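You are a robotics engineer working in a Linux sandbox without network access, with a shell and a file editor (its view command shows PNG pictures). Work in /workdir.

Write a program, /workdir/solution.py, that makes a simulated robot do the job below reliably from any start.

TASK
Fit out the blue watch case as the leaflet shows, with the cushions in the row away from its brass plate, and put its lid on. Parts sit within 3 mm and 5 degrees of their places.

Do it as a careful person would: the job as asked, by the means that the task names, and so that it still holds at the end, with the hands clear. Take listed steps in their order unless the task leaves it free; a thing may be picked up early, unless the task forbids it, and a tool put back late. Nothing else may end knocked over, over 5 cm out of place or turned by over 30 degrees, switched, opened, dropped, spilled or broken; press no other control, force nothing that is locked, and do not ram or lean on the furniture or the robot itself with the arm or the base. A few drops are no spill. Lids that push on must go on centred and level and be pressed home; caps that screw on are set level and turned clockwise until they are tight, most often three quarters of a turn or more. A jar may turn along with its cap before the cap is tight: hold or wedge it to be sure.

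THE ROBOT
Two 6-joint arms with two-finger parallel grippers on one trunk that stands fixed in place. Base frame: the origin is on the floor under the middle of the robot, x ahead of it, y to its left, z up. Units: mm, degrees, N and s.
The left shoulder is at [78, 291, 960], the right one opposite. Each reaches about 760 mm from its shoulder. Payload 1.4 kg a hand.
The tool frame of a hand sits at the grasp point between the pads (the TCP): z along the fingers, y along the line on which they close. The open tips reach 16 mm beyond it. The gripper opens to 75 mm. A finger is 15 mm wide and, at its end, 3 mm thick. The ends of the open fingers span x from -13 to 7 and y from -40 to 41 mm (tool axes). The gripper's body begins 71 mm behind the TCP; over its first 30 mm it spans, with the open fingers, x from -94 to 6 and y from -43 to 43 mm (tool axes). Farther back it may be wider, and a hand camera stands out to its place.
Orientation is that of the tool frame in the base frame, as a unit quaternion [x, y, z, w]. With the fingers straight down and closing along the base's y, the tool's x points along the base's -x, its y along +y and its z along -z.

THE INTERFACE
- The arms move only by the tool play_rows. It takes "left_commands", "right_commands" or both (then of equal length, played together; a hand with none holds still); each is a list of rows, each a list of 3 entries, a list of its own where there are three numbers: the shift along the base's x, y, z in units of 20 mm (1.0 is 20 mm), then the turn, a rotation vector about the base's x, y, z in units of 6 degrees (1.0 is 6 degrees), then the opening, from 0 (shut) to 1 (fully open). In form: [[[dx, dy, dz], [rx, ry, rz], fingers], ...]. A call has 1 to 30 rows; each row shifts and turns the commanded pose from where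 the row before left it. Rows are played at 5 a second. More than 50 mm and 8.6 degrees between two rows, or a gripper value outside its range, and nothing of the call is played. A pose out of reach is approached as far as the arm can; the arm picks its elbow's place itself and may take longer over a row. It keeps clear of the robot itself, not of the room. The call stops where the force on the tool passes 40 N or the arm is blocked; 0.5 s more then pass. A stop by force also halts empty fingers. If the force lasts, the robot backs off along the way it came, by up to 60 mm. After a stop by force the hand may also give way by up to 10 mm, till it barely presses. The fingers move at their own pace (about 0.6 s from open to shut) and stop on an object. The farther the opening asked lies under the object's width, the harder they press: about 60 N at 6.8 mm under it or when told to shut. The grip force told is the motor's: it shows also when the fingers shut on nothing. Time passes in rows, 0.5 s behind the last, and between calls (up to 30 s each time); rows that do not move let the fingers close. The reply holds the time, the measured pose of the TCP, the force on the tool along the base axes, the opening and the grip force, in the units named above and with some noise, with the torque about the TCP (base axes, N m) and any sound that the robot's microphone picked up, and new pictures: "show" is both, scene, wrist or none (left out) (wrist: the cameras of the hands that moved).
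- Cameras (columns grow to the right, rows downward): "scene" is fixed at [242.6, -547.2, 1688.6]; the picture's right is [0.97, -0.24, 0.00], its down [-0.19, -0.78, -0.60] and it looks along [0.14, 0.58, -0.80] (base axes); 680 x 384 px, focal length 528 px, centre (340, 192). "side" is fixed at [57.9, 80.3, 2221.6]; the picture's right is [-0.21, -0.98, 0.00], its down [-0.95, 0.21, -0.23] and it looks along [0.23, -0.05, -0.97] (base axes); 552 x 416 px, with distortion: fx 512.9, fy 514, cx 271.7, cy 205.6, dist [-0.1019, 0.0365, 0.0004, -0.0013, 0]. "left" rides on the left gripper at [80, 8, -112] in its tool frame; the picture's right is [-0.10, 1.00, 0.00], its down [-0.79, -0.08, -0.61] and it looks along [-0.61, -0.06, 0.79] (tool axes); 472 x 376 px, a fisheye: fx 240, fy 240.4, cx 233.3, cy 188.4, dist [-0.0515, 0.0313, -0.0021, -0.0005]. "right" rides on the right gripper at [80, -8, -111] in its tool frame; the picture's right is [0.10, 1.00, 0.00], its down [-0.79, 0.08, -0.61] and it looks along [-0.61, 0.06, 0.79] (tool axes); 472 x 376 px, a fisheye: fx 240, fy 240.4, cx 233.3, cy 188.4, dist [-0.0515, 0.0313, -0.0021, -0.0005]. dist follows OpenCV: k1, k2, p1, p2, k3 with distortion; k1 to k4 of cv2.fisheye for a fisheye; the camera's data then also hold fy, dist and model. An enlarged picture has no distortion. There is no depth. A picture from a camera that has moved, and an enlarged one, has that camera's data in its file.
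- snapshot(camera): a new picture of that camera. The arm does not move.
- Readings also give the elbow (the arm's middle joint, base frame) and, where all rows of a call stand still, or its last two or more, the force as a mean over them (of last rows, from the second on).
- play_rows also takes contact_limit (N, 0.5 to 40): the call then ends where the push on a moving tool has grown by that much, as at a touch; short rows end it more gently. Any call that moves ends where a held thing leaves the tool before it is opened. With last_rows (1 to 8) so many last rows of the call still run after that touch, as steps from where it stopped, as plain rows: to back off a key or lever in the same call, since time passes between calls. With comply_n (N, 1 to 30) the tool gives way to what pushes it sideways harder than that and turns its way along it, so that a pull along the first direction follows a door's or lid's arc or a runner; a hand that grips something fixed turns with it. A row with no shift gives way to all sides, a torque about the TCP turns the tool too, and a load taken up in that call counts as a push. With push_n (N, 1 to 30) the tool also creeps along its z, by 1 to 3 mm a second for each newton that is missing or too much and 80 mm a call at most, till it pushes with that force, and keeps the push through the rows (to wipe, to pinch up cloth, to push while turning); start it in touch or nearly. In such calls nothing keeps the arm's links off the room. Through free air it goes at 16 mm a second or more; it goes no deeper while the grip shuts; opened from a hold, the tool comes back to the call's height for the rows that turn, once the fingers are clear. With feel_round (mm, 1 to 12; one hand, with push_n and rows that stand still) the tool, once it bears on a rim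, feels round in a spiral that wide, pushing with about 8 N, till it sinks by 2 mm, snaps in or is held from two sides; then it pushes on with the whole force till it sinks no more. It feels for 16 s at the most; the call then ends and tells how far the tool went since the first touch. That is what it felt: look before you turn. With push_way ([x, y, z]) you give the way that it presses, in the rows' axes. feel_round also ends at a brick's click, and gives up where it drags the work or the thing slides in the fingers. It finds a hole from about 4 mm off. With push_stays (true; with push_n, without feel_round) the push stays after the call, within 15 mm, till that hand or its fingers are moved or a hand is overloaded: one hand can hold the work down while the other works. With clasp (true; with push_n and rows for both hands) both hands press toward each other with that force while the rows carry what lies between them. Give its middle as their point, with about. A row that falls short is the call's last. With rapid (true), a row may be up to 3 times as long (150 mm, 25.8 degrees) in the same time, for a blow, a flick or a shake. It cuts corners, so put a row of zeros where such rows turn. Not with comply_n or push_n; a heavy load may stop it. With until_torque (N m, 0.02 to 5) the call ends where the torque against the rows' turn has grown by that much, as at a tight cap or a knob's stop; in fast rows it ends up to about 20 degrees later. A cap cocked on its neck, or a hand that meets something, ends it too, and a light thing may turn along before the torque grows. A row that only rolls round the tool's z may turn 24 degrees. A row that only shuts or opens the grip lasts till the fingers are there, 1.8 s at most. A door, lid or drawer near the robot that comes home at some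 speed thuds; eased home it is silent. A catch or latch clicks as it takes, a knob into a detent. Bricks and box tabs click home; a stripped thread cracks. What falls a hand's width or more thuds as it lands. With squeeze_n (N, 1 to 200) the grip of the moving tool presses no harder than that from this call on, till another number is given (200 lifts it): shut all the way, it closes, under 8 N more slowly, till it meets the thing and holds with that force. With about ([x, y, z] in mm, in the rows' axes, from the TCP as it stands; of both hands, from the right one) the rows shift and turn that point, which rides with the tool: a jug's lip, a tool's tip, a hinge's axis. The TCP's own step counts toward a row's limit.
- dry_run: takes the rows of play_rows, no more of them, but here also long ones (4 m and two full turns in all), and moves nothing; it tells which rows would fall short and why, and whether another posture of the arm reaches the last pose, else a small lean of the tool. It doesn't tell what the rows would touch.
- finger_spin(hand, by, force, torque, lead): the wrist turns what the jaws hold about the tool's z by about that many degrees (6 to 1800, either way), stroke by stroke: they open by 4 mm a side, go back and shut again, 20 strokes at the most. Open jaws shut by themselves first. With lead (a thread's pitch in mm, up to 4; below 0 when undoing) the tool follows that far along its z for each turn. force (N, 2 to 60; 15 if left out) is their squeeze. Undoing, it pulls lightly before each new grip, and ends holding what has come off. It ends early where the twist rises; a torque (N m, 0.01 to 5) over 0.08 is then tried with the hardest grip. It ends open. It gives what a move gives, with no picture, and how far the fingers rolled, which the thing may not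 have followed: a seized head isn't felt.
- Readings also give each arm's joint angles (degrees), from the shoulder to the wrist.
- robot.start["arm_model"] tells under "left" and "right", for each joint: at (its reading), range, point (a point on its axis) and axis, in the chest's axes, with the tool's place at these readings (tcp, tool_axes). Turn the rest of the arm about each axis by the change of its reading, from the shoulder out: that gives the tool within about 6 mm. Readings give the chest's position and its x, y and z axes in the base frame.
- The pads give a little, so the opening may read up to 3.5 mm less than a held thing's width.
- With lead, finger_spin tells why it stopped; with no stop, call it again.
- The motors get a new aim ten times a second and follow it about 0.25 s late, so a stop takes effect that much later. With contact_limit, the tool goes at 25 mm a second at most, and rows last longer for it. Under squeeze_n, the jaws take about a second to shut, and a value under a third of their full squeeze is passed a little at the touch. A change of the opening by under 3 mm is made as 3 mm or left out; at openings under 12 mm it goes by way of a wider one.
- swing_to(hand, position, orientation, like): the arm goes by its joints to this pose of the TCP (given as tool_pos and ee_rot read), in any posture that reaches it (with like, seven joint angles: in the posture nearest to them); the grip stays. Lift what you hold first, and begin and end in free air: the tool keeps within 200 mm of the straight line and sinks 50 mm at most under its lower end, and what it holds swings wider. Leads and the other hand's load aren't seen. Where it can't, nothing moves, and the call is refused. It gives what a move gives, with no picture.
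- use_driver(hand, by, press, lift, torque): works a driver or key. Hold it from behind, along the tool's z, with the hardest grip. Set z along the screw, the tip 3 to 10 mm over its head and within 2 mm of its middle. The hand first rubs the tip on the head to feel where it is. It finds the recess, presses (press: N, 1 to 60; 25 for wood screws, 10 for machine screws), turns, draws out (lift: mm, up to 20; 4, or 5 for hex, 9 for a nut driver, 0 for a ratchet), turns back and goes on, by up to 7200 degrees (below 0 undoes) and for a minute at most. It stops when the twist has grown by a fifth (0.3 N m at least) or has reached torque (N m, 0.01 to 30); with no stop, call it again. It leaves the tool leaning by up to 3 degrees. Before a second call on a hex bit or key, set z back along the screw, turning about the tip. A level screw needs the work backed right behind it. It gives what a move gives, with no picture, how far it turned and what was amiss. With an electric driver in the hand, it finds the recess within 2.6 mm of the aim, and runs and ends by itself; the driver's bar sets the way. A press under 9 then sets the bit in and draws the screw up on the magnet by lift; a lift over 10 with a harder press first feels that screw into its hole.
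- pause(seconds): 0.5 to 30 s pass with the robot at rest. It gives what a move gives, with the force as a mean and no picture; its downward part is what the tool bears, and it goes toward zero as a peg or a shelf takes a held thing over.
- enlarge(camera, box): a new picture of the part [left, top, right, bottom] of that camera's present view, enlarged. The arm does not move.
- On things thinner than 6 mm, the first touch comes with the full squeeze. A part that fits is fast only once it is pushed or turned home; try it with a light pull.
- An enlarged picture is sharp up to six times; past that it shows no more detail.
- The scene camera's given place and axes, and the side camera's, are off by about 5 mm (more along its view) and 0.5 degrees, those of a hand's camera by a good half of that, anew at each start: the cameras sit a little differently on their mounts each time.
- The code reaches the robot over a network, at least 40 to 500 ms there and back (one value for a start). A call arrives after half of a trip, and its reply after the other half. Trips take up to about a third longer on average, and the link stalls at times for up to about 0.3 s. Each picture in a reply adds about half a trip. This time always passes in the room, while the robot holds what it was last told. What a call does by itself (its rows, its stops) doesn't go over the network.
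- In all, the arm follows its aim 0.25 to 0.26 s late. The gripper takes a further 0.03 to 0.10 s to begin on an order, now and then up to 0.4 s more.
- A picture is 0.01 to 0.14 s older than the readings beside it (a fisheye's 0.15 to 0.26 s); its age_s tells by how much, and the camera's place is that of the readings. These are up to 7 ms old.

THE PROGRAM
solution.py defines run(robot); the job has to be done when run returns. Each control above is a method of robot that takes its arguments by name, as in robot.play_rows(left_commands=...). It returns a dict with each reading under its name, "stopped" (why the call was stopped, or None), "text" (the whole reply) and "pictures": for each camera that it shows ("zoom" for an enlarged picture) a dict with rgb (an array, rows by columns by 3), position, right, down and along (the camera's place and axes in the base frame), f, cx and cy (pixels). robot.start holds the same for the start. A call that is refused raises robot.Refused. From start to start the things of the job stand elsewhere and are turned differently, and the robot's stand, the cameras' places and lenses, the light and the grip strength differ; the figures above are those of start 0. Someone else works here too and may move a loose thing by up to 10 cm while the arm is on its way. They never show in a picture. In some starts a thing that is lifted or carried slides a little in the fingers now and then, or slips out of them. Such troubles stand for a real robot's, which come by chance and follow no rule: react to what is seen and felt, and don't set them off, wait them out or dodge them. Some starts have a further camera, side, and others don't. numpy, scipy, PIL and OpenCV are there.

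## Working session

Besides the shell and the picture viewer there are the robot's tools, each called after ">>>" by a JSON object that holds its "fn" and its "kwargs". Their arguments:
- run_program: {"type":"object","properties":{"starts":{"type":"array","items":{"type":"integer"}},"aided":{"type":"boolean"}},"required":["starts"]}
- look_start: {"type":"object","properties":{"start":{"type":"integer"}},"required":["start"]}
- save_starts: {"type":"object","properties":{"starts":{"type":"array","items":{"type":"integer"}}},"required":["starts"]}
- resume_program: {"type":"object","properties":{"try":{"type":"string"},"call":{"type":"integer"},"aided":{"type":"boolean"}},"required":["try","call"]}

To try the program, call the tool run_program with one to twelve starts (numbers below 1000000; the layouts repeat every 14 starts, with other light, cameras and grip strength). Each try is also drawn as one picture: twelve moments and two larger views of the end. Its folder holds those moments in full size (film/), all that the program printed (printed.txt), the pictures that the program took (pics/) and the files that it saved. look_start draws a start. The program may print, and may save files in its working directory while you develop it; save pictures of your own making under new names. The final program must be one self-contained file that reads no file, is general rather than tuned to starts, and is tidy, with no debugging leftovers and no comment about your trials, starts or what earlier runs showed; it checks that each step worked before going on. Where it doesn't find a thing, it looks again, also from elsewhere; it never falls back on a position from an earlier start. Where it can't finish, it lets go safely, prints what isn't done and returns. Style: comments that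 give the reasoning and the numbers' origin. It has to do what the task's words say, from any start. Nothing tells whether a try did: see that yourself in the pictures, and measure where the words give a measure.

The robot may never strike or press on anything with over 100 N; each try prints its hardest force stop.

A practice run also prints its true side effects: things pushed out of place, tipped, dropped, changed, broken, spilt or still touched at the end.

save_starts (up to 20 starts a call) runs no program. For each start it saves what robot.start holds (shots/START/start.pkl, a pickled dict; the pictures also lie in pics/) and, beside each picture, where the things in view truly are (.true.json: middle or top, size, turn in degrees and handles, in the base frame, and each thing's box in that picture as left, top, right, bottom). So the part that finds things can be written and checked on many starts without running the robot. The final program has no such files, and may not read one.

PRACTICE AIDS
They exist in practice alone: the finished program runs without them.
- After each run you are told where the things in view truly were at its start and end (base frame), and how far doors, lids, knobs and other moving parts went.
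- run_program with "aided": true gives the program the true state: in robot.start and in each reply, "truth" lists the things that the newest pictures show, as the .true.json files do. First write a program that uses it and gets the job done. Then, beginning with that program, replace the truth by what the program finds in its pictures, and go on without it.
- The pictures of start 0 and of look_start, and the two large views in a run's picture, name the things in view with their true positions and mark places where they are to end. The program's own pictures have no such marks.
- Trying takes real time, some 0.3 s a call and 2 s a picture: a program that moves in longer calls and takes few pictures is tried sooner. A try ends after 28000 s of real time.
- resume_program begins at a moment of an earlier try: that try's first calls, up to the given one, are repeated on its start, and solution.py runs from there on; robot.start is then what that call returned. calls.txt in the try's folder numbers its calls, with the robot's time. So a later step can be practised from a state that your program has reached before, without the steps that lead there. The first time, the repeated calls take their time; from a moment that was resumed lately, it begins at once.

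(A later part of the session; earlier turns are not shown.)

```bash
cd /workdir && cat src/plan.py
```

```text
from fall import *
# ------------------------------------------------------------------------------------------------
# Planning: which hand takes a thing how, and where it puts it
# ------------------------------------------------------------------------------------------------

# The leaflet's steps, in the case's axes: the brass plate is on the side of -y.
CELLS = (-90, -30, 30, 90)
SEATS = ([('long divider', pose([0, 0, FLOOR]))]
         + [('short divider', pose([x, 0, FLOOR], yaw=90)) for x in (-PITCH, 0, PITCH)]
         + [('cushion', pose([x, 30, FLOOR])) for x in CELLS]
         + [('roll', pose([CELLS[0] + x, -30, FLOOR])) for x in (-18.6, 18.6, 0)]
         + [('pad', pose([CELLS[1], -30, FLOOR])), ('coffer', pose([CELLS[3], -30, FLOOR])),
            ('lid', pose([0, 0, SHELL]))])

# These come down tilted toward the dividers, which give way and are lower than the liner: mm on their 55.
DIPS = {'roll': (0, 9), 'pad': (-9, 9), 'coffer': (-9, 9)}

HIGH = 2.5          # a hold of this cost serves to take a part out of the case again
ROUGH = 3           # a hold of this cost only serves to fetch a thing from the end of the arm's reach
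# Where the fingertips go on each kind: x, y, z, the headings, the width between the pads, a cost. The
# jaws close across the heading and turn a thing square if that is askew. At heading 0 the camera
# is on the side of -x. Each hold also serves after the turns that leave the thing alike.
HOLDS = {
    'long divider': [(x, 0, z, (0,), 4, abs(x + 22) / 50) for x, z in
                     ((-90, 9), (-75, 9), (-45, 13.5), (-20, 9), (15, 9), (45, 13.5), (75, 9))],
    'short divider': [(x, 0, 13.5, (0,), 4, abs(x - 30) / 80) for x in (-42, -26, 30, 42)],
    'cushion': [(0, 0, 27, (90,), 44, 0), (0, 0, 27, (0,), 54.5, 0.5), (0, 0, 33, (90,), 44, HIGH),
                (0, 0, 36, (90,), 44, HIGH), (0, 0, 26, (68, 112), 54, ROUGH), (0, 0, 26, both(22), 60, ROUGH)],
    'roll': [(0, 0, 26, (90,), 18, 0), (0, 0, 26, (0,), 55, 0.5), (0, 0, 34, (0,), 55, HIGH),
             (0, 0, 25, (68, 112), 25, ROUGH)],
    'pad': [(0, 0, 27, (0,), 55, 0), (0, 0, 34, (0,), 55, HIGH)],
    'coffer': [(0, 0, 20, (0,), 55, 0)],
    'lid': [(x, 0, 42, (0,), 16, abs(x) / 10) for x in (-10, 0, 10)]
           + [(x, 0, 40, (-22, 0, 22), 22, ROUGH) for x in both(22)],
    'case': [(x, y, 20, (0,), 8.5, abs(x) / 90) for x in CELLS for y in both(62.2)]
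            + [(x, y, 20, (90,), 8.5, 1) for x in both(122.2) for y in both(30)],
}
LEANS = (-10, 0, 10, 20, 28, 35, 42, 48, 54, 60, 66)
# A fallen part is taken from any side: the height aimed at, the heading, the width, how far the tips stop short.
ANYHOW = {'cushion': [(21, 90, 44, (-3, 5)), (21, 0, 54.5, (-3, 5))], 'pad': [(20, 0, 55, (0, 9))],
          'roll': [(20, 90, 18, (0, 9)), (20, 0, 55, (0,))], 'coffer': [(15, 0, 55, (0, 6)), (33, 0, 12.8, (0,))]}
# A divider that lies flat is taken by its edges, at these x.
EDGEWISE = {'long divider': (-80, -30, 30, 80), 'short divider': (-45, -20, 20, 45)}
TIP = 16.0          # from the TCP to the fingertips
DROP = 24.0         # a part let go this far above its seat is still 4 mm deep between the dividers
HOVER = 45.0        # a hand looks from this far above where it grips or lets go

# The leaflet leans back behind the case; this is the room that it may take, with y away from the robot.
LEAFLET = Shape(Solid(prism([(95, 0), (300, 0), (300, 250), (220, 250)], both(170)) @ rot([0, 0, -90]), 'paper'))


def alike(kind):
    """The turns after which a kind looks the same."""
    return [pose(yaw=yaw) for yaw in range(0, 360, SYMMETRY.get(kind, 180))]


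class Grips:
    """All ways to hold a kind: the jaws' poses in its axes, their widths and costs."""

    def __init__(self, kind):
        rows = [(pose([x, y, z], hand_axes(heading, lean)), width, lean, cost)
                for x, y, z, headings, width, cost in HOLDS[kind] for heading in headings for lean in LEANS]
        # The grips for fallen parts get an endless lean, which rules them out for the others.
        rows += [(pose(z * UP, hand_axes(heading, lean)) @ pose(-short * UP), width, np.inf, 1 + short / 8 + (z > 30))
                 for z, heading, width, shorts in ANYHOW.get(kind, ())
                 for short in shorts for lean in range(0, 360, 10)]
        rows += [(pose([x, 0, 13.85], rot([side, 0, 0])) @ pose(UP * (0.8 + abs(lean) / 10), hand_axes(0, lean)),
                  27.7, np.inf, 1)
                 for x in EDGEWISE.get(kind, ()) for side in both(90) for lean in range(-15, 61, 15)]
        rows = [(turn @ tips @ pose(-TIP * UP), *rest) for turn in alike(kind) for tips, *rest in rows]
        self.local, self.width, lean, self.hold = map(np.array, zip(*rows))
        self.opening = np.minimum(self.width + np.where(self.hold == HIGH, 10, 16), 75.0)
        self.rough = self.hold == ROUGH
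        self.cost = self.hold + ((lean - 12) / 22) ** 2     # a little lean shows both the thing and its place best
        self.seat_cost = np.where(self.rough, np.inf, self.cost)
        if kind in SMALL:       # with much lean the camera looks along the cell's top, and can't judge its distance
            self.seat_cost += (np.maximum(lean - 22, 0) / 12) ** 2
        if kind in ('cushion', 'roll'):     # they have play along the case's x, so the jaws must centre them that way
            self.seat_cost[abs(self.local[:, 0, 1]) < 0.5] = np.inf


GRIPS = {kind: Grips(kind) for kind in HOLDS}


def release(width):
    """The opening at which the jaws let go; under 12 mm they would first open wider."""
    return np.maximum(width + 7, 16)


def hand_parts(gap):
    """Points on the hand in the tool's axes. Those on its body and camera lie 6 mm outside them."""
    stations = np.vstack([np.linspace(*FINGER[:2], 9), np.linspace(*FINGER[1:], 7)[1:]])
    fingers = [[(x, side * (gap / 2 + y), z) for z, x0, x1, y0, y1 in stations for x in (x0, x1) for y in (y0, y1)]
               for side in both(1)]
    body = corners((-100, -60, -20, 16), (-62, -31, 0, 31, 62), (-58, -105))
    camera = corners((62, 80, 98), (-26, -9, 9, 26), (-94, -112, -130))
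    return *fingers, body, camera


def hand_points(gap):
    return np.vstack(hand_parts(gap))


def outline(shape):
    """Points every 10 mm round a shape's footprint, a little above its foot."""
    low, high = shape.low, shape.high
    xs, ys = (np.linspace(low[k], high[k], int((high[k] - low[k]) / 10) + 2) for k in (0, 1))
    return np.array(corners(xs, ys[[0, -1]], (8, 20)) + corners(xs[[0, -1]], ys, (8, 20)))


def clearance(points, obstacles, enough=12.0):
    """The least distance of each set of points from the obstacles, as far as it is under enough."""
    flat = points.reshape(-1, 3)
    least = np.full(len(flat), enough)
    for shape, T in obstacles:
        local = apply(inv(T), flat)
        near = np.flatnonzero(((local > shape.low - enough) & (local < shape.high + enough)).all(1))
        for solid in shape.solids if len(near) else ():
            distance = (local[near] @ solid.planes[:, :3].T + solid.planes[:, 3]).max(1)
            least[near] = np.minimum(least[near], distance)
    return least.reshape(points.shape[:-1]).min(-1)


def reach_cost(hand, jaws, rise=HOVER, least=3):
    """Nothing with 35 mm to spare. A nearly stretched arm swings, and has no room for corrections."""
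    spare = np.minimum(hand.spare(jaws), hand.spare(raised(jaws, rise)))
    return np.where(spare > least, (np.maximum(35 - spare, 0) / 12) ** 2, np.inf)


def entry_cost(hand, kind, case, goal, grips, rise=55, least=3):
    """The reach cost of a seat with each grip, for a part that is level or tilted as it comes down."""
    goals = [goal]
    if kind in DIPS:
        goals.append(nudged(goal, np.r_[0, 0, 0, np.cross(UP, np.degrees(np.r_[DIPS[kind], 0] / 55))]))
    return np.max([reach_cost(hand, (case @ T)[..., None, :, :] @ grips, rise, least) for T in goals], 0)


def slant_cost(jaws):
    """The fingers should point down, and close along a level line."""
    tilt, roll = np.degrees(np.arccos(-0.9999 * jaws[..., 2, 2])), np.degrees(np.arcsin(0.9999 * jaws[..., 2, 1]))
    return np.where(tilt < max(LEANS) + 1, (tilt / 35) ** 2 + (roll / 20) ** 2, np.inf)


def hold_costs(thing):
    grips = GRIPS[thing.kind]
    return grips.hold + slant_cost(thing.T @ grips.local) if thing.fallen else grips.cost


class Move:
    """One carry: a hand holds a thing by a grip, and takes it to a goal (in the case's axes for a seat)."""

    def __init__(self, cost, hand, thing, grip, goal, seat=None):
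        grips = GRIPS[thing.kind]
        self.cost, self.hand, self.thing, self.goal, self.seat = cost, hand, thing, goal, seat
        self.local, self.width, self.opening = grips.local[grip], grips.width[grip], grips.opening[grip]
        self.rough, self.origin, self.attempts = grips.rough[grip], (thing.parent, thing.local), 0
        self.then = None        # the other hand's move, if that takes the thing over at the goal


def cheapest(moves):
    return min(moves, key=lambda move: move.cost)


class Planner:
    def __init__(self, world, case):
        self.world, self.case = world, case
        self.leaflet = (LEAFLET, case.T @ pose(yaw=0 if case.T[0, 1] > 0 else 180))
        # The table is known to be there wherever things stood at first, and between them.
        feet = np.vstack([apply(thing.T, outline(thing.shape))[:, :2] for thing in world.known()])
        self.table, self.bounds = ConvexHull(feet).equations, (feet.min(0), feet.max(0))
        self.doubts = {(hand, kind): np.zeros(len(GRIPS[kind].cost)) for hand in world.hands for kind in GRIPS}

    def doubt(self, move):
        """A grip that has failed costs more from now on, and so do those near it."""
        apart = [norm(twist_to(move.local, local)) for local in GRIPS[move.thing.kind].local]
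        self.doubts[move.hand, move.thing.kind] += 1.5 * np.exp(-np.square(apart) / 200)

    def obstacles(self, without=()):
        return [(thing.shape, thing.T) for thing in self.world.known() if thing not in without] + [self.leaflet]

    def on_table(self, points, over=0.0):
        return (points[..., :2] @ self.table[:, :2].T + self.table[:, 2]).max((-1, -2)) < over

    @staticmethod
    def room(jaws, gaps, obstacles):
        """The hand's clearance from the table and the obstacles, at each pose and opening."""
        least = np.zeros(len(jaws))
        for gap in set(gaps):
            points = apply(jaws[gaps == gap], hand_points(gap))
            least[gaps == gap] = np.minimum(clearance(points, obstacles), points[..., 2].min(1) - TABLE_Z)
        return least

    def table_cost(self, hand, kind, T, obstacles, usable=True):
        """For each grip, the cost of taking or leaving a thing that rests at T."""
        grips = GRIPS[kind]
        jaws = T[..., None, :, :] @ grips.local
        cost = np.broadcast_to(np.where(usable, self.doubts[hand, kind], np.inf), jaws.shape[:-2]).copy()
        cost[np.isfinite(cost)] += reach_cost(hand, jaws[np.isfinite(cost)])
        open_to = np.broadcast_to(grips.opening, cost.shape)
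        maybe = np.isfinite(cost)
        room = self.room(jaws[maybe], open_to[maybe], obstacles)
        cost[maybe] += np.where(room > 1.5, np.maximum(6 - room, 0), np.inf)
        return cost

    def drop(self, thing, goal, local, width):
        """How far above a seat the hand must let go, for its fingers to stay off the walls and the other parts."""
        heights = np.arange(0.0, 30)
        jaws = (self.case.T @ pose(np.outer(heights, UP)) @ goal)[:, None] @ local
        gaps = np.broadcast_to(release(width), jaws.shape[:2])
        room = self.room(jaws.reshape(-1, 4, 4), gaps.ravel(), self.obstacles([thing])).reshape(gaps.shape)
        return np.where(room[-1] > 0.5, ((room <= 0.5) * (heights + 1)[:, None]).max(0), np.inf)

    def seat_costs(self, thing, seat):
        """The seat's poses that look alike, and for each hand the cost of each of them with each grip."""
        grips = GRIPS[thing.kind]
        goals = np.array([SEATS[seat][1] @ turn for turn in alike(thing.kind)])
        costs = {}
        for hand in self.world.hands:
            costs[hand] = entry_cost(hand, thing.kind, self.case.T, goals, grips.local) + grips.seat_cost
            for goal, cost in zip(goals, costs[hand]):
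                maybe = np.isfinite(cost)
                if maybe.any():
                    drop = self.drop(thing, goal, grips.local[maybe], grips.width[maybe])
                    cost[maybe] += np.where(drop < (DROP if thing.kind in SMALL else 4), drop / 8, np.inf)
        return goals, costs

    def take_costs(self, thing, without=()):
        obstacles = self.obstacles(without)
        return {hand: self.table_cost(hand, thing.kind, thing.T, obstacles) for hand in self.world.hands}

    def to_seat(self, things, seat):
        """The best first move that brings one of these things to a seat, directly or by way of a free spot."""
        goals, seating = self.seat_costs(things[0], seat)
        taking = {thing: self.take_costs(thing) for thing in things}
        moves = []
        for thing in things:
            for hand, cost in taking[thing].items():
                total = seating[hand] + cost
                goal, grip = np.unravel_index(total.argmin(), total.shape)
                moves.append(Move(total.min(), hand, thing, grip, goals[goal], seat))
        least = min(cost.min() for cost in seating.values())
        if cheapest(moves).cost > least + (30 if 'divider' in things[0].kind else 3):      # a divider topples easily
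            grips = GRIPS[things[0].kind]
            moves += self.to_spot(min(things, key=lambda thing: np.min([*taking[thing].values()] + grips.cost)), seat)
        return cheapest(moves)

    def stops(self, thing, seat):
        """Free spots for a thing on its way to a seat, and what it costs to go by each."""
        seating = {hand: cost.min(0) for hand, cost in self.seat_costs(thing, seat)[1].items()}
        least = np.min([*seating.values()])
        spots, obstacles = self.free_spots(thing), self.obstacles([thing])
        onward = np.min([self.table_cost(hand, thing.kind, spots, obstacles, cost < least + 3) + cost
                         for hand, cost in seating.items()], (0, 2))
        # Where no spot will do at once, one that is nearer to the robot is a step forward.
        return spots, np.minimum(onward, 15 + spots[:, 0, 3] / 20) + norm(spots[:, :3, 3] - thing.T[:3, 3]) / 400 + 2

    def to_spot(self, thing, seat):
        """For each hand, the best move of a thing to a free spot from which it is easy to seat."""
        (spots, onward), obstacles, moves = self.stops(thing, seat), self.obstacles([thing]), []
        for hand, first in self.take_costs(thing).items():
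            first = first + GRIPS[thing.kind].cost
            there = self.table_cost(hand, thing.kind, spots, obstacles, first < first.min() + 4)
            total = (first + there) / 2 + onward[:, None]
            spot, grip = np.unravel_index(total.argmin(), total.shape)
            moves.append(Move(total.min(), hand, thing, grip, spots[spot]))
        return moves

    def rescue(self, thing, seat):
        """The best move that stands a fallen thing on a free spot, or takes a divider straight to its seat."""
        grips, hands, obstacles = GRIPS[thing.kind], self.world.hands, self.obstacles([thing])
        spots, onward = self.stops(thing, seat)
        spots, onward, slant = spots[:150], onward[:150, None], slant_cost(grips.local)
        taking = {hand: cost + hold_costs(thing) for hand, cost in self.take_costs(thing).items()}
        leaving = {hand: self.table_cost(hand, thing.kind, spots, obstacles, np.isfinite(slant))
                   + slant + grips.hold + onward for hand in hands}
        goals, seating = self.seat_costs(thing, seat)
        seating = {hand: cost + (-4 if 'divider' in thing.kind else np.inf) for hand, cost in seating.items()}
        ending = {hand: np.minimum(seating[hand].min(0), leaving[hand].min(0)) for hand in hands}

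        def last_move(cost, hand, grip):
            at_seat, at_spot = seating[hand][:, grip], leaving[hand][:, grip]
            spot = spots[at_spot.argmin()]
            goal = (goals[at_seat.argmin()], seat) if at_seat.min() < at_spot.min() else (spot, None)
            move = Move(cost, hand, thing, grip, *goal)
            move.origin = None, spot
            return move

        totals = {hand: taking[hand] + ending[hand] for hand in hands}
        moves = [last_move(total.min(), hand, total.argmin()) for hand, total in totals.items()]
        if cheapest(moves).cost > 22 and thing.kind in SMALL:
            moves += self.halfway(thing, spots, taking, ending)
        if cheapest(moves).cost > (25 if 'divider' in thing.kind else 60):
            # What one hand can't turn far enough, it holds out to the other.
            for giver, taker in itertools.permutations(hands):
                cost, first, then, meeting = self.meeting(thing, giver, taker, taking[giver], ending[taker])
                moves.append(Move(cost + 10, giver, thing, first, meeting))
                moves[-1].then = last_move(cost, taker, then)
        return cheapest(moves)

    def halfway(self, thing, spots, taking, ending):
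        """For each hand, the best move that lays a fallen part on its side, where one more move can stand it up."""
        grips, shape, obstacles, moves = GRIPS[thing.kind], thing.shape, self.obstacles([thing]), []
        sides = [laid_down(shape, turn) for axis in np.eye(3)[:2] for turn in overturns(shape, axis)[1::2]]
        poses = raised(spots, -TABLE_Z) @ np.resize(sides, spots.shape)
        slant = slant_cost(poses[:, None] @ grips.local) + grips.hold
        usable = {hand: np.isfinite(slant + np.minimum(taking[hand], ending[hand])) for hand in taking}
        there = {hand: self.table_cost(hand, thing.kind, poses, obstacles, usable[hand]) + slant for hand in taking}
        onward = np.min([there[hand] + ending[hand] for hand in there], (0, 2))
        for hand, first in taking.items():
            total = (first + there[hand]) / 2 + onward[:, None] + 2
            where, grip = np.unravel_index(total.argmin(), total.shape)
            moves.append(Move(total.min(), hand, thing, grip, poses[where]))
            moves[-1].origin = None, poses[where]
        return moves

    def meeting(self, thing, giver, taker, *costs):
        """The cost, the two grips and the pose for passing a thing on, between the arms and well above the table."""
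        grips, rng = GRIPS[thing.kind], self.world.rng
        axes = rot(rng.normal(0, 35, (4000, 3)) * [1, 1, 0]) @ rot(np.outer(rng.uniform(0, 360, 4000), UP))
        poses = pose(rng.uniform([320, -80, 880], [500, 80, 940], (4000, 3)), axes)
        chosen, holding = [np.argsort(cost)[:24] for cost in costs], []
        for hand, cost, some in zip((giver, taker), costs, chosen):
            jaws = poses[:, None] @ grips.local[some]
            own_side = apply(jaws, WRIST)[..., 1] * np.sign(PIVOT[hand.kind][1]) > 90
            total = np.where(own_side & (jaws[..., 2, 2] < 0.1), cost[some] + 3 * (1 + jaws[..., 2, 2]) ** 2, np.inf)
            total[np.isfinite(total)] += reach_cost(hand, jaws[np.isfinite(total)])
            holding.append(total)
        total = holding[0][:, :, None] + holding[1][:, None]
        hands = [[(Shape(*[Solid(part, 'black', False) for part in hand_parts(grips.opening[grip])]), grips.local[grip])
                  for grip in some] for some in chosen]
        points = [np.array([apply(T, shape.points) for shape, T in each]) for each in hands]
        room = np.minimum([clearance(points[1], [hand]) for hand in hands[0]],
                          np.transpose([clearance(points[0], [hand]) for hand in hands[1]]))
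        total += np.where(room > 4, (12 - room) / 2, np.inf)
        # If it should fall, it had best land on the table.
        total += np.maximum(TABLE_FRONT + 170 - poses[:, 0, 3], 0)[:, None, None] / 15
        where, first, then = np.unravel_index(total.argmin(), total.shape)
        return total.min(), chosen[0][first], chosen[1][then], poses[where]

    def make_room(self, thing, others, seats):
        """Moves that take away the one of the other things that is most in the way of the best grip on a thing."""
        grips = GRIPS[thing.kind]
        cost = np.min([*self.take_costs(thing, others).values()], 0) + hold_costs(thing)
        points = apply(thing.T @ grips.local[cost.argmin()], hand_points(grips.opening[cost.argmin()]))
        if np.isinf(cost.min()):        # no grip suits the way it leans, so what it leans on has to go
            points = apply(thing.T, thing.shape.points)
        rooms = [clearance(points, [(other.shape, other.T)]) for other in others]
        if min(rooms, default=np.inf) > 6:
            return []
        other = others[np.argmin(rooms)]
        if other is self.case:
            return [self.shift_case(seats, thing)]
        return self.to_spot(other, [kind for kind, _ in SEATS].index(other.kind))

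    def free_spots(self, thing):
        """Level poses on the table, anywhere and close by, with 15 mm of room round the thing."""
        rng = self.world.rng
        places = np.vstack([rng.uniform(*self.bounds, (3000, 2)), rng.normal(thing.T[:2, 3], 60, (1000, 2))])
        yaws = np.r_[rng.uniform(0, 360, 3000), rng.normal(yaw_of(thing.T), 30, 1000)]
        spots = rng.permutation(pose(np.c_[places, np.full(4000, TABLE_Z)], yaw=yaws))
        spots = spots[self.on_table(apply(spots, 0.6 * thing.shape.points))]
        room = clearance(apply(spots, outline(thing.shape)), self.obstacles([thing]), 15)
        return spots[room >= room.max()][:400]

    def case_cost(self, poses, seats):
        """How awkward the remaining seats are to reach, for each pose of the case."""
        total = np.zeros(len(poses))
        for seat in seats:
            kind, place = SEATS[seat]
            grips, costs = GRIPS[kind], []
            racked = [thing for thing in self.world.known()
                      if thing.kind == kind and thing.parent not in (None, self.case)]
            for hand in self.world.hands:
                cost = grips.seat_cost
                if racked:      # a divider goes in as it was taken from the holder
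                    cost = cost + self.table_cost(hand, kind, racked[0].T, self.obstacles())
                usable = np.flatnonzero(cost < 12)
                for turn in alike(kind) if racked else alike(kind)[:1]:
                    each = entry_cost(hand, kind, poses, place @ turn, grips.local[usable]) + cost[usable]
                    costs.append(each.min(1, initial=np.inf))
            total += np.minimum(np.min(costs, 0), 60 if seat == seats[0] else 15)
        return total

    def case_room(self):
        return clearance(apply(self.case.T, outline(self.case.shape)), self.obstacles(self.world.family(self.case)))

    def shift_case(self, seats, wedged=None):
        """The best slide of the case for the remaining seats, or to free a part that is wedged against it.
        Its cost is what it gains, with a minus sign."""
        case, rng = self.case, self.world.rng
        others, rim = self.obstacles(self.world.family(case)), outline(case.shape)
        twists = rng.normal(size=(3000, 6)) * [1, 1, 0, 0, 0, 0.3] * rng.choice([15, 40, 90], (3000, 1))
        keep_off = min(self.case_room(), 8)
        for share in (1, 0.75, 0.5, 0.25):
            points = apply(nudged(case.T, share * twists), rim)
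            clear = clearance(points, others) >= (11 if share == 1 else keep_off - 1)
            twists = twists[self.on_table(points, 10) & clear]
        twists = np.vstack([np.zeros(6), twists[:200]])
        poses = nudged(case.T, twists)
        cost = self.case_cost(poses, seats) + (norm(twists[:, :3]) + 3 * abs(twists[:, 5])) / 40
        cost[0] += 10 * (keep_off < 1)      # it touches something, and would push that along
        if wedged:      # it may topple toward the case, and a finger has to fit in after that
            cost += 2 * (45 - clearance(apply(poses, rim), [(wedged.shape, wedged.T)], 45))
        moves = []
        for index in np.argsort(cost)[:10]:
            for hand in self.world.hands:
                total = (self.table_cost(hand, 'case', case.T, self.obstacles())
                         + self.table_cost(hand, 'case', poses[index], others) + GRIPS['case'].cost)
                moves.append(Move(cost[index] - cost[0] + total.min() / 3, hand, case, total.argmin(), poses[index]))
        return cheapest(moves)
```

```bash
cd /workdir && cat src/arm.py src/kin.py src/fit.py
```

```text
from plan import *
# ------------------------------------------------------------------------------------------------
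# Moving one arm. Goals are true poses of the jaws; the rows are differences of readings.
# ------------------------------------------------------------------------------------------------

FAST, SLOW, CREEP = 35.0, 8.0, 2.5      # mm a row; a degree counts like 5 mm
SAFE_Z = TABLE_Z + 75                   # 20 mm above the highest thing, the lid's strap
TRAIL = np.array([0.13, 0.42, 0.22, 0.25, 0.2, 0.14])   # degrees by which friction holds each joint back


class Trouble(Exception):
    """A step didn't go as planned. The job then takes stock and plans anew."""


def reading(reply, side):
    return pose(reply[side + '_tool_pos'], Rotation.from_quat(reply[side + '_ee_rot']).as_matrix())


def over(jaws, height):
    """The jaws' pose drawn back upward, square to the line on which they close."""
    return pose(height * unit(UP - jaws[:3, 1] * jaws[2, 1])) @ jaws


def spaced(poses, pace):
    """Poses for the rows along a path. They start and end gently, or the soft arm would swing."""
    twists = np.array([twist_to(a, b) for a, b in zip(poses, poses[1:])])
    efforts = np.maximum(norm(twists[:, :3]), 5 * norm(twists[:, 3:])) / pace + 1e-9
    ends = np.cumsum(efforts)
    rows = np.arange(1.0, np.ceil(ends[-1] + min(2, ends[-1])) + 1)
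    speeds = np.minimum(np.minimum(rows, rows[::-1]), 3)
    marks = np.cumsum(speeds) / speeds.sum() * ends[-1]
    which = np.minimum(np.searchsorted(ends, marks), len(ends) - 1)
    return nudged(poses[which], twists[which] * (1 - (ends[which] - marks) / efforts[which])[:, None])


class Arm:
    def __init__(self, robot, world, hand):
        self.robot, self.world, self.hand, self.side = robot, world, hand, hand.kind
        self.opening, self.squeeze = 75.0, 0.0
        self.aim = hand.read        # what the arm would read if nothing held it back
        self.trail = np.zeros(6)
        self.felt = np.zeros(3)     # the upward force on the tool, and the torques about x and y

    @property
    def load(self):
        return next((thing for thing in self.world.known() if thing.parent is self.hand), None)

    def jaws_for(self, T):
        """Where the jaws are when their load is at T."""
        return T @ inv(self.load.local) @ self.hand.jaws.local

    def take_in(self, reply):
        self.world.moved(self.hand, reading(reply, self.side))
        self.hand.set_gap(reply[self.side + '_finger_gap'])
        self.squeeze = reply[self.side + '_gripper_force']
        force = reply.get(self.side + '_mean force', reply[self.side + '_ft_force'])
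        self.felt = np.r_[force[2], reply[self.side + '_torque'][:2]]

    def play(self, steps, **options):
        rows = [[(step[:3] / 20).tolist(), (step[3:] / 6).tolist(), self.opening / 75] for step in steps]
        for first in range(0, len(rows), 30):
            reply = self.robot.play_rows(**{self.side + '_commands': rows[first:first + 30]}, **options)
            self.take_in(reply)
            if reply['stopped']:
                self.aim = self.hand.read
                raise Trouble(reply['stopped'])

    def follow(self, jaws, pace):
        """Go through these poses. The rows start from the reading, which mends the last move's error."""
        path = np.concatenate([[self.hand.read], self.hand.reading_for(np.array(jaws))])
        aims = np.concatenate([path[:1], spaced(path, pace)])
        steps = [twist_to(a, b) for a, b in zip(aims, aims[1:])] + [np.zeros(6)]
        # A joint that turns round stands still till its friction is taken up, so that much is added.
        steps[0] = steps[0] + self.turn_joints(5 * twist_to(*path[-2:]), path[-1])
        self.aim = path[-1]
        self.play(steps)

    def turn_joints(self, twist, read):
        """Keep track of how the joints trail. Gives the part of the twist that is lost in that."""
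        joints, before = self.hand.effects(read)[:, 6:12], self.trail
        self.trail = np.clip(before + np.linalg.lstsq(joints, twist, rcond=None)[0], -TRAIL, TRAIL)
        return joints @ (self.trail - before)

    def inch(self, jaws):
        """A step of a few mm. Half of the last one's error is mended; the rest is mostly chance."""
        start = nudged(self.aim, 0.55 * twist_to(self.aim, self.hand.read))
        step = twist_to(start, self.hand.reading_for(jaws))
        step[2] = min(step[2], 0)       # a step up would overshoot, and lift the part out again
        self.aim = nudged(start, step)
        self.turn_joints(step, self.aim)
        rows = int(np.ceil(max(norm(step[:3]), 2 * norm(step[3:]), 2) / 1.5))
        self.play([step / rows] * rows + [np.zeros(6)] * 3)     # still rows give a mean of the force

    def resistance(self, free):
        """How hard something bears from below (N). A push on a long part's end shows best as torque."""
        grown = self.felt - free
        return grown[0] + 8 * norm(grown[1:])

    def sway(self, twist):
        """Out by that twist, as far to the other side, and back."""
        self.play(np.outer([1] * 4 + [-1] * 8 + [1] * 4 + [0] * 3, twist / 4))

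    def go(self, jaws, pace=SLOW):
        self.follow([jaws], pace)

    def rise(self, height, pace=SLOW):
        self.go(raised(self.hand.jaws.T, height), pace)

    def set_fingers(self, opening, squeeze=None):
        self.opening = min(opening, 75.0)
        self.play(np.zeros((2, 6)), **({'squeeze_n': squeeze} if squeeze else {}))

    def settle(self):
        """Wait till the arm has stopped swinging; a picture is older than the readings beside it."""
        for _ in range(8):
            before, gap = self.hand.read, self.hand.gap
            self.take_in(self.robot.pause(seconds=0.5))
            if norm(twist_to(before, self.hand.read)[:3]) < 0.35 and abs(self.hand.gap - gap) < 1:
                break

    def picture(self):
        self.settle()
        data = self.robot.snapshot(camera=self.side)['pictures'][self.side]
        self.world.moved(self.hand, camera_pose(data) @ inv(self.hand.mount))
        return Picture(data, self.hand)

    def travel(self, goal, leaflet):
        """Up, across and down. The wrist's three joints each turn evenly, so none passes its end."""
        hand, pivot = self.hand, PIVOT[self.side]
        ends, share = np.array([hand.jaws.T, goal]), np.linspace(0, 1, 21)[:, None]
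        wrists = apply(ends, WRIST)
        wrist = wrists[0] + share * (wrists[1] - wrists[0])
        out = unit((wrist - pivot) * [1, 1, 0])
        down = np.array([hand_axes(np.degrees(np.arctan2(y, x)), 0) for x, y, _ in out])
        angles = Rotation.from_matrix(np.swapaxes(down[[0, -1]], 1, 2) @ ends[:, :3, :3]).as_euler('YXZ')
        axes = down @ Rotation.from_euler('YXZ', angles[0] + share * (angles[1] - angles[0])).as_matrix()
        path = pose(wrist - axes @ WRIST, axes)
        points = hand_points(self.opening)
        if self.load:
            points = np.vstack([points, apply(inv(hand.jaws.T) @ self.load.T, self.load.shape.points)])
        path[:, 2, 3] += np.maximum(SAFE_Z - apply(path, points)[..., 2].min(1), 0)
        for _ in range(20):     # draw the path in where it is out of reach or near the leaflet
            tight = (hand.spare(path) < 8) & (norm(apply(path, WRIST) - pivot) > 450)
            tight |= clearance(apply(path, points), [leaflet] if leaflet else []) < 10
            path[:, :3, 3] -= 6 * out * np.minimum(np.convolve(tight, [0.5, 1, 0.5], 'same'), 1)[:, None]
        self.follow([*path, goal], FAST)
        if norm(twist_to(hand.jaws.T, goal)[:3]) > 30:
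            raise Trouble(f'the {self.side} arm fell short of its goal')
from geo import *
# ------------------------------------------------------------------------------------------------
# The arm's geometry, as robot.start["arm_model"] gives it for both arms
# ------------------------------------------------------------------------------------------------

PIVOT = {'left': np.array([60.0, 300.0, 960.0]), 'right': np.array([60.0, -300.0, 960.0])}
SHOULDER, UPPER_ARM, FOREARM, KNUCKLE = 20.0, 264.0, 252.25, 74.0
WRIST = np.array([-44.0, 0.0, -166.3])      # where the last two axes cross, in the tool's axes


def hand_axes(heading, lean):
    """Fingers down and leaning forward, toward heading, about the line on which they close."""
    return rot([0, 0, heading]) @ rot([0, -lean, 0]) @ np.diag([-1.0, 1.0, -1.0])


def posture(side, T):
    """For tool poses: a point on each joint's axis, the axes, and the reach that is left (mm)."""
    wrist, z = apply(T, WRIST), T[..., :3, 2]
    out = unit((wrist - PIVOT[side]) * [1, 1, 0])
    across = np.cross(UP, out)
    link = unit(z - across * dot(z, across)[..., None])
    knuckle, shoulder = wrist - KNUCKLE * link, PIVOT[side] + SHOULDER * out
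    span = knuckle - shoulder
    bend = np.arccos(np.clip((dot(span, span) - UPPER_ARM ** 2 - FOREARM ** 2) / (2 * UPPER_ARM * FOREARM), -1, 1))
    lift = (np.arctan2(dot(span, out), span[..., 2])
            - np.arctan2(FOREARM * np.sin(bend), UPPER_ARM + FOREARM * np.cos(bend)))
    elbow = shoulder + UPPER_ARM * (np.sin(lift)[..., None] * out + np.cos(lift)[..., None] * UP)
    swivel = np.cross(across, link)
    elbow_angle = np.degrees(bend) + 13.8       # the forearm is cranked by this much
    pitch = wrap(np.degrees(np.arctan2(dot(link, out), link[..., 2]) - lift) - elbow_angle)
    roll = np.degrees(np.arctan2(dot(np.cross(swivel, T[..., :3, 0]), z), dot(swivel, T[..., :3, 0])))
    # A degree to a joint's end counts like 3 mm to the stretched arm. The wrist also keeps off the other arm's foot.
    spare = np.min([UPPER_ARM + FOREARM - norm(span), 3 * (88 - abs(pitch)), 3 * (118 - abs(roll)),
                    3 * (165 - elbow_angle), 3 * (80 - np.degrees(np.arcsin(0.9999 * abs(dot(z, across))))),
                    norm(wrist[..., :2] - PIVOT[side][:2] * [1, -1]) - 200], 0)
    return (PIVOT[side], shoulder, elbow, knuckle, wrist, wrist), (UP, across, across, across, swivel, z), spare
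from arm import *
# ------------------------------------------------------------------------------------------------
# Fitting a held part into its seat
# ------------------------------------------------------------------------------------------------

TOUCH = 2.3         # N; five times the noise, and less than it takes to pivot the long divider in the jaws
SWAY = 7.5          # mm; the soft wrist gives by about 5 before a part that rests on a rim begins to slide
AIMS = (0, 0, 1.3, -1.3, 0, 0)  # mm beside a slot, for each attempt with one grip; its mouth catches within 1.5


class Fitting:
    """A part has half a millimetre of play, and the arm strays by as much. So the part comes down
    tilted and a little off to one side, till its low corner is between the walls. It slides over
    till that corner bears on them, and only then comes level. Each step is short and ends by feeling
    for resistance. A divider that has landed beside its slot is swayed across it; any part that
    still doesn't go on is lifted and aimed anew.

    A stage is the low corner's height, how far the part has slid toward it, and the share of the tilt.
    """

    def __init__(self, case, arm, goal, look):
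        self.case, self.arm, self.thing, self.goal, self.look = case, arm, arm.load, goal, look
        kind = self.thing.kind
        self.slotted = 'divider' in kind
        # The low side; how much lower it is along x and y; the low corner's depth; the slide's start and end.
        if self.slotted:    # the end near the camera goes first; the long one is less tilted, and reaches farther out
            low = goal[:2, 0].round() * np.sign(self.thing.T[:3, 0] @ arm.hand.T[:3, 0])
            dips, self.depth, self.before, self.after = 18 * low, 23, -0.7 * (kind == 'long divider'), 2.5
        elif kind == 'lid':     # it goes round the liner, so the slide is reversed; this tilt spares the reach
            low = np.sign(apply(inv(case.T), PIVOT[arm.side]))[:2]
            dips, self.depth, self.before, self.after = (9, 7) * low, 30, 3.5, -4
        else:       # a cushion's round edges guide it in as it is; the outer rolls slide up to their walls
            dips, self.depth, self.before, self.after = np.array(DIPS.get(kind, (0, 0))), 27.5, -3, 2.5
            low = np.sign(dips + [goal[0, 3] - CELLS[0] if kind == 'roll' else 0, 0])
        self.low, self.across = np.r_[low, 0], np.cross(UP, np.r_[low, 0])
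        self.foot = np.array(corners(*zip(self.thing.shape.low[:2], self.thing.shape.high[:2]), (0,)))
        size = np.ptp(apply(goal, self.foot), axis=0)[:2]
        self.tilt = np.degrees(np.cross(UP, np.r_[dips / size, 0]))
        self.corner, self.length = np.r_[low * size / 2, 0], size.max()
        self.offset = np.zeros(2)       # mm across a divider: of all of it, and of its high end alone
        self.free, self.misses = arm.felt, 0

    def target(self, height, slid, tilted, sway=(0, 0)):
        aside, swung = self.offset + sway
        turn = UP * swung / self.length
        shift = self.low * slid + self.across * aside - np.cross(turn, self.corner)
        T = nudged(self.goal, np.r_[shift, self.tilt * tilted + np.degrees(turn)])
        return raised(T, height - apply(T, self.foot)[:, 2].min())

    def jaws(self, *stage):
        return self.arm.jaws_for(self.case.T @ self.target(*stage))

    def in_case(self, points):
        return apply(inv(self.case.T) @ self.thing.T, points)

    def heights(self):
        return self.in_case(self.foot)[:, 2]

    def pass_through(self, start, end, limit=TOUCH, sway=(SWAY, 0)):
        """Step from one stage to another. False as soon as something is in the way, and stays there."""
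        way = norm(apply(self.target(*end), self.foot) - apply(self.target(*start), self.foot)).max()
        for stage in np.linspace(start, end, int(np.ceil(way / 3.2)) + 1)[1:]:
            self.arm.inch(self.jaws(*stage))
            dbg_step(self, stage)
            if self.arm.resistance(self.free) > limit and self.slotted and self.heights().max() > self.goal[2, 3] + 5:
                self.arm.sway(twist_to(self.jaws(*stage), self.jaws(*stage, sway)))
                dbg_step(self, stage, 'sway')
            if self.arm.resistance(self.free) > limit:
                return False
        return True

    def dip(self):
        """Bring the low corner between the walls. False if it has landed on them."""
        # A sinking arm drifts outward by about 0.9 mm. A divider overlaps the liner by only 2.8, so its
        # end is also aimed farther over that, or it could come down inside it and beside the slot.
        drift = 0.9 * unit((self.thing.T[:3, 3] - PIVOT[self.arm.side]) * [1, 1, 0]) @ self.case.T[:3, :3]
        over = self.before + self.slotted * (0.7 - drift @ self.low)
        self.offset[0] -= self.slotted * drift @ self.across
        hover, mouth, down = (RIM + 12, over, 1), (RIM - 3, over, 1), (self.depth, self.before, 1)
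        self.arm.go(self.jaws(*hover))
        self.look()
        self.free = self.arm.felt
        passed = self.pass_through(hover, mouth) and self.pass_through(mouth, down)
        height = self.heights().min()
        dbg('  dip', passed, height, self.offset, over)
        if self.slotted and not passed and SHELL - 5 < height < (RIM + SHELL) / 2:
            # It has found the slot, but stands on the shell behind it. The next aim is the same, only shorter.
            self.before, self.misses = self.before - 1.1, self.misses - 1
            return False
        return passed or height < (RIM + SHELL) / 2

    def level(self, drop):
        """Slide the low corner home and bring the others down beside it. Gives the last stage, if they are in."""
        home = (self.depth, self.after, 1)
        self.pass_through((self.depth, self.before, 1), home, np.inf)
        self.look(pushed=True)
        if self.slotted:    # the low end is in its slot, so any offset that it seems to have is the picture's
            self.offset[0] = (self.in_case(self.goal[:3, :3].T @ self.corner) - self.goal[:3, 3]) @ self.across
        self.arm.inch(self.jaws(*home))
        # A part is in once its high corner is well below what that could land on: for a divider
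        # the shell, for the lid the liner, for the others a divider, whose top is at 33.7.
        if self.slotted:
            inside, last = SHELL - 4, (SHELL - 12, self.after, 0.35)
        elif self.thing.kind == 'lid':
            inside, last = (RIM + SHELL) / 2, (SHELL - 0.5, self.after, 0)
        else:
            inside, last = 31, (max(self.depth, FLOOR + min(drop(), DROP)), self.after, 0)
        passed = self.pass_through(home, last, TOUCH if self.slotted else 2.5 * TOUCH, (0, SWAY))
        passed &= self.arm.resistance(self.free) < TOUCH
        dbg('  level', passed, self.heights().max(), self.offset, self.after)
        return last if passed or self.heights().max() < inside else None

    def sink(self, stage, drop):
        """Go down till the part stands, or till it is that far above its seat. False if it sticks."""
        bottom = self.goal[2, 3] + (drop or -5)
        self.pass_through(stage, (min(bottom, stage[0]), self.after / 3, 0), (3 if self.slotted else 2) * TOUCH)
        dbg('  sink', drop, self.arm.resistance(self.free), twist_to(self.goal, inv(self.case.T) @ self.thing.T))
        return self.heights().mean() < self.goal[2, 3] + drop + 5

    def enter(self, drop):
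        """True once the part is in; if not, it is lifted clear again. drop() tells how high the fingers must stay."""
        self.offset = np.array([AIMS[self.misses], -AIMS[self.misses - 1]], float) * self.slotted
        stage = self.dip() and self.level(drop)
        if stage and self.sink(stage, min(drop(), DROP + 1)):
            return True
        self.misses += 1
        self.arm.rise(RIM + 16 - self.heights().min())
        return False
```

```bash
cd /workdir && grep -l "robot's body" runs/*/printed.txt runs/*/calls.txt runs/*/dbg.txt 2>/dev/null; ls runs/028_start304 | head -20; cat runs/028_start304/printed.txt | tail -40; cat build.py; cat /tmp/t.py
```

```text
calls.pkl
calls.txt
ck0000.pkl
ck0034.pkl
ck0080.pkl
ck0126.pkl
ck0172.pkl
ck0218.pkl
ck0238.pkl
ck0275.pkl
ck0296.pkl
ck0333.pkl
ck0348.pkl
ck0379.pkl
ck0416.pkl
ck0436.pkl
ck0471.pkl
ck0486.pkl
ck0514.pkl
ck0524.pkl
Setback: dev drop.
The cushion has slipped out of the hand.
Setback: dev drop.
The roll has slipped out of the hand.
Setback: the right arm fell short of its goal.
Setback: the right arm fell short of its goal.
Setback: the right arm fell short of its goal.
Setback: the right arm fell short of its goal.
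Setback: the right arm fell short of its goal.
Setback: the right arm fell short of its goal.
Setback: the right arm fell short of its goal.
Setback: the right arm fell short of its goal.
Setback: the right arm fell short of its goal.
Setback: the right arm fell short of its goal.
Setback: the right arm fell short of its goal.
Setback: the right arm fell short of its goal.
Setback: the right arm fell short of its goal.
Setback: the right arm fell short of its goal.
Setback: the right arm fell short of its goal.
Not in place: roll, roll, roll, pad, coffer, lid.
"""build.py final | build.py dev [stop=N] [resume=path]"""
import sys, re
mods = ['geo', 'shapes', 'kin', 'vis', 'world', 'find', 'fall', 'plan', 'arm', 'fit', 'job']
parts = [re.sub(r'^from \w+ import \*\n', '', open(f'/workdir/src/{m}.py').read(), flags=re.M).strip('\n') for m in mods]
text = '\n\n\n'.join(parts) + '\n'
opt = dict(a.split('=') for a in sys.argv[2:])
if sys.argv[1] == 'final':
    text = re.sub(r'^ *dbg\w*\(.*\n', '', text, flags=re.M)
else:
    text += f"\nSKIP = [{opt.get('skip', '')}]\nMAX_CALLS = {opt.get('calls', 1100)}\nSTOP_AFTER = {opt.get('stop')}\nRESUME = {('/workdir/' + opt['resume']) if 'resume' in opt else None!r}\n" + open('/workdir/devwrap.py').read()
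    if 'exp' in opt: text += open('/workdir/' + opt['exp']).read()
compile(text, 'solution.py', 'exec')
open('/workdir/solution.py', 'w').write(text)
print(len(text.split('\n')), 'lines')
import sys; sys.path.insert(0,'/workdir')
from f1 import *
import copy
run,ck='026_start7',86
d='/workdir/runs/'+run; C={c[0]:c for c in pickle.load(open(d+'/calls.pkl','rb'))}; job=load(M,d,ck); W=job.world; sh=[]
th=job.parts[0]
for n in (95,99):
    setpic(job,d,n,C[n][2]['camera'],C); job.picture.hand=copy.deepcopy(job.picture.hand); sh.append(job.colours)
M.find_fallen(W,sh,th); print(th.T, job.case.T[:3,3], job.planner.case_room())
t=time.time(); m=job.next_move(); print(m.thing.kind,m.cost,m.goal[:3,3],M.yaw_of(m.goal),time.time()-t)
job.case.local=m.goal; t=time.time(); m=job.next_move(); print(m.thing.kind,m.cost,m.goal[:3,3],m.then,time.time()-t)
```

```bash
cd /workdir && cat src/world.py | sed -n 1,120p; cat src/geo.py; cat dbg*.py 2>/dev/null | head -150; ls
```

```text
from vis import *
from kin import *
# ------------------------------------------------------------------------------------------------
# The world: one Kalman filter holds where every thing is and how each hand's readings err
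# ------------------------------------------------------------------------------------------------


class Node:
    """Something with a pose on its parent. Its unknowns are a twist along the parent's axes."""

    def __init__(self, kind, local=None, parent=None, unknowns=6):
        self.kind, self.shape = kind, SHAPES.get(kind)
        self.local, self.parent = local, parent
        self.unknowns, self.slot = unknowns, slice(0, 0)
        self.sightings, self.last_seen = 0, None
        self.lead = 0.0     # by how much the pictures favour this way up over the other

    @property
    def T(self):
        return self.local if self.parent is None else self.parent.T @ self.local

    @property
    def fallen(self):
        """Loose, and not upright on the table."""
        return self.parent is None and (self.T[2, 2] < 0.995 or self.T[2, 3] > TABLE_Z + 3)

    def line(self):
        """Itself and everything that it rides on."""
        return [self] + (self.parent.line() if self.parent else [])

    def basis(self):
        """The twist along the base's axes that each unknown causes."""
        return np.kron(np.eye(2), self.parent.T[:3, :3]) if self.parent else np.eye(6)

    def correct(self, change):
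        self.local = nudged(self.local, change)


class Hand(Node):
    """Where a hand truly is: its reading plus an error that is learnt from its camera's pictures."""

    # Spreads of the error's parts, from the robot's description: a rest that changes from posture to
    # posture, the six joints' zeros, sag in four joints, the camera's mount, the arm's foot.
    REST = np.array([1.2] * 3 + [0.4] * 3)
    SPREADS = np.r_[REST, 0.5, 1, 1, 2, 2, 2, 1, 1, 2, 2, [3] * 3, [1] * 3, [3] * 3]

    def __init__(self, side, read, camera):
        super().__init__(side, read, unknowns=len(self.SPREADS))
        self.mount, self.error = inv(read) @ camera, np.zeros(self.unknowns)
        self.jaws = Node('jaws', np.eye(4), self)
        self.fingers = [Node(kind, np.eye(4), self.jaws, 0) for kind in ('finger -', 'finger +')]
        self.palm = Node('palm', np.eye(4), self.jaws, 0)
        self.set_reading(read)

    def effects(self, read):
        """For readings: the twist of the tool that each unknown causes."""
        points, axes = (np.stack(np.broadcast_arrays(*each), -2) for each in posture(self.kind, read)[:2])
        joints = np.concatenate([np.cross(axes, read[..., None, :3, 3] - points) * np.pi / 180, axes], -1)
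        load = dot(np.cross(apply(read, np.array([[-44, 0, -110]])) - points, -UP), axes) / 300     # the hand's weight
        mount = np.swapaxes(np.kron(np.eye(2), read[..., :3, :3]), -1, -2)
        shifts = np.broadcast_to(np.eye(6), mount.shape)
        parts = [shifts, joints, (joints * load[..., None])[..., 1:5, :], mount, shifts[..., :3, :]]
        return np.swapaxes(np.concatenate(parts, -2), -1, -2)

    def set_reading(self, read):
        self.read, self.effect = read, self.effects(read)
        self.correct(0)

    def set_gap(self, gap):
        self.gap = gap
        for finger, side in zip(self.fingers, both(1)):
            finger.local = pose([0, side * gap / 2, 0])

    def basis(self):
        return self.effect

    def correct(self, change):
        self.error = self.error + change
        self.local = nudged(self.read, self.effect @ self.error)

    def reading_for(self, jaws, rounds=3):
        """What the arm has to read for its jaws to be at those poses."""
        read = wanted = jaws @ inv(self.jaws.local)
        for _ in range(rounds):
            read = nudged(wanted, -self.effects(read) @ self.error)
        return read

    def spare(self, jaws):
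        """The reach that is left at those poses of the jaws. Only near cases are worked out exactly."""
        spare = posture(self.kind, jaws)[2]
        near = (spare > -20) & (spare < 60)
        if near.any():
            spare[near] = posture(self.kind, self.reading_for(jaws[near], 1))[2]
        return spare


class World:
    def __init__(self, hands, things):
        self.hands, self.things = hands, things
        self.nodes = hands + [hand.jaws for hand in hands] + things
        ends = np.cumsum([node.unknowns for node in self.nodes])
        for node, end in zip(self.nodes, ends):
            node.slot = slice(end - node.unknowns, end)
        self.cover = np.eye(ends[-1]) * 1e-4
        for hand in hands:
            self.loosen(hand, Hand.SPREADS)
            self.loosen(hand.jaws, [3] * 3 + [0.3] * 3)     # the camera sits this far off its given place
        self.rng = np.random.default_rng(0)

    def known(self):
        return [thing for thing in self.things if all(node.local is not None for node in thing.line())]

    def family(self, node):
        """The node and the things that ride on it."""
        return [thing for thing in self.known() if node in thing.line()]

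    def bodies(self, hand):
        return self.known() + hand.fingers + [hand.palm]

    def loosen(self, node, spreads):
"""Fits out the watch case as its leaflet shows, and puts the lid on.

The arms' readings err by far more than the parts have play, so everything is measured with the hand
cameras: known shapes are fitted to the edges in each picture, and one filter keeps the things' poses
and the hands' errors. A planner picks the hand and the grip for each step, each part is felt into its
seat and then looked at, and after any setback the job takes stock and plans anew.
"""
import copy
import itertools

import cv2
import numpy as np
from scipy.ndimage import gaussian_filter1d, maximum_filter
from scipy.spatial import ConvexHull
from scipy.spatial.transform import Rotation

# ------------------------------------------------------------------------------------------------
# Poses: 4 x 4 matrices, in mm and degrees. A twist is a shift followed by a rotation vector.
# ------------------------------------------------------------------------------------------------

UP = np.array([0.0, 0.0, 1.0])


def rot(vector):
    matrices = Rotation.from_rotvec(np.reshape(vector, (-1, 3)), degrees=True).as_matrix()
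    return matrices.reshape(np.shape(vector) + (3,))


def rotvec(matrix):
    return Rotation.from_matrix(matrix[:3, :3]).as_rotvec(degrees=True)


def pose(place=(0, 0, 0), axes=None, yaw=0.0):
    """One pose, or a stack of them for a stack of places."""
    T = np.tile(np.eye(4), np.shape(place)[:-1] + (1, 1))
    T[..., :3, :3] = rot(np.multiply.outer(yaw, UP)) if axes is None else axes
    T[..., :3, 3] = place
    return T


def inv(T):
    return np.linalg.inv(T)


def apply(T, points):
    """Points carried by one pose, or by each of a stack of poses."""
    if T.ndim > 2 and np.ndim(points) > 1:
        return points @ np.swapaxes(T[..., :3, :3], -1, -2) + T[..., None, :3, 3]
    return np.asarray(points, float) @ np.swapaxes(T[..., :3, :3], -1, -2) + T[..., :3, 3]


def nudged(T, twist):
    """T shifted and turned about its own origin, along the axes that T is given in."""
    return pose(T[..., :3, 3] + twist[..., :3], rot(twist[..., 3:]) @ T[..., :3, :3])


def twist_to(A, B):
    """The twist for which nudged(A, twist) is B."""
    return np.r_[B[:3, 3] - A[:3, 3], rotvec(B[:3, :3] @ A[:3, :3].T)]


def raised(T, height):
    return pose([0, 0, height]) @ T


def yaw_of(T):
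    return np.degrees(np.arctan2(T[1, 0], T[0, 0]))


def wrap(angle, period=360.0):
    return (angle + period / 2) % period - period / 2


def dot(a, b):
    return (a * b).sum(-1)


def norm(v):
    return np.linalg.norm(v, axis=-1)


def unit(v):
    return v / (norm(v)[..., None] + 1e-12)
ba.py
ba4.pkl
ba4b.pkl
base0.py
build.py
chk.py
col.pkl
cov.py
devwrap.py
dv.py
ed.py
exp1.py
exp2.py
exp3.py
exp4.py
exp5.py
exp5a.py
exp5b.py
exp6.py
exp6a.py
exp6b.py
f0.py
f1.py
f2.py
f3.py
f4.py
f5.py
f6.py
fake.py
held.py
inhand.py
jq.py
kin_old.py
lg.py
pics
rep.py
rep2.py
replay.py
runs
s1.py
s2.py
s3.py
s4.py
s5.py
s6.py
shapes_param.py
shots
solution.py
src
src_012
src_015
src_018
src_019
src_020
src_022
src_023b
src_025
src_027pre
start0
t0.py
t1.py
t10.py
t11.py
t12.py
t13.py
t14.py
t15.py
t16.py
t17.py
t18.py
t19.py
t2.py
t20.py
t21.py
t22.py
t23.py
t24.py
t3.py
t4.py
t5.py
t6.py
t7.py
t8.py
t9.py
ut.py
v
views4.pkl
vis_old.py
```

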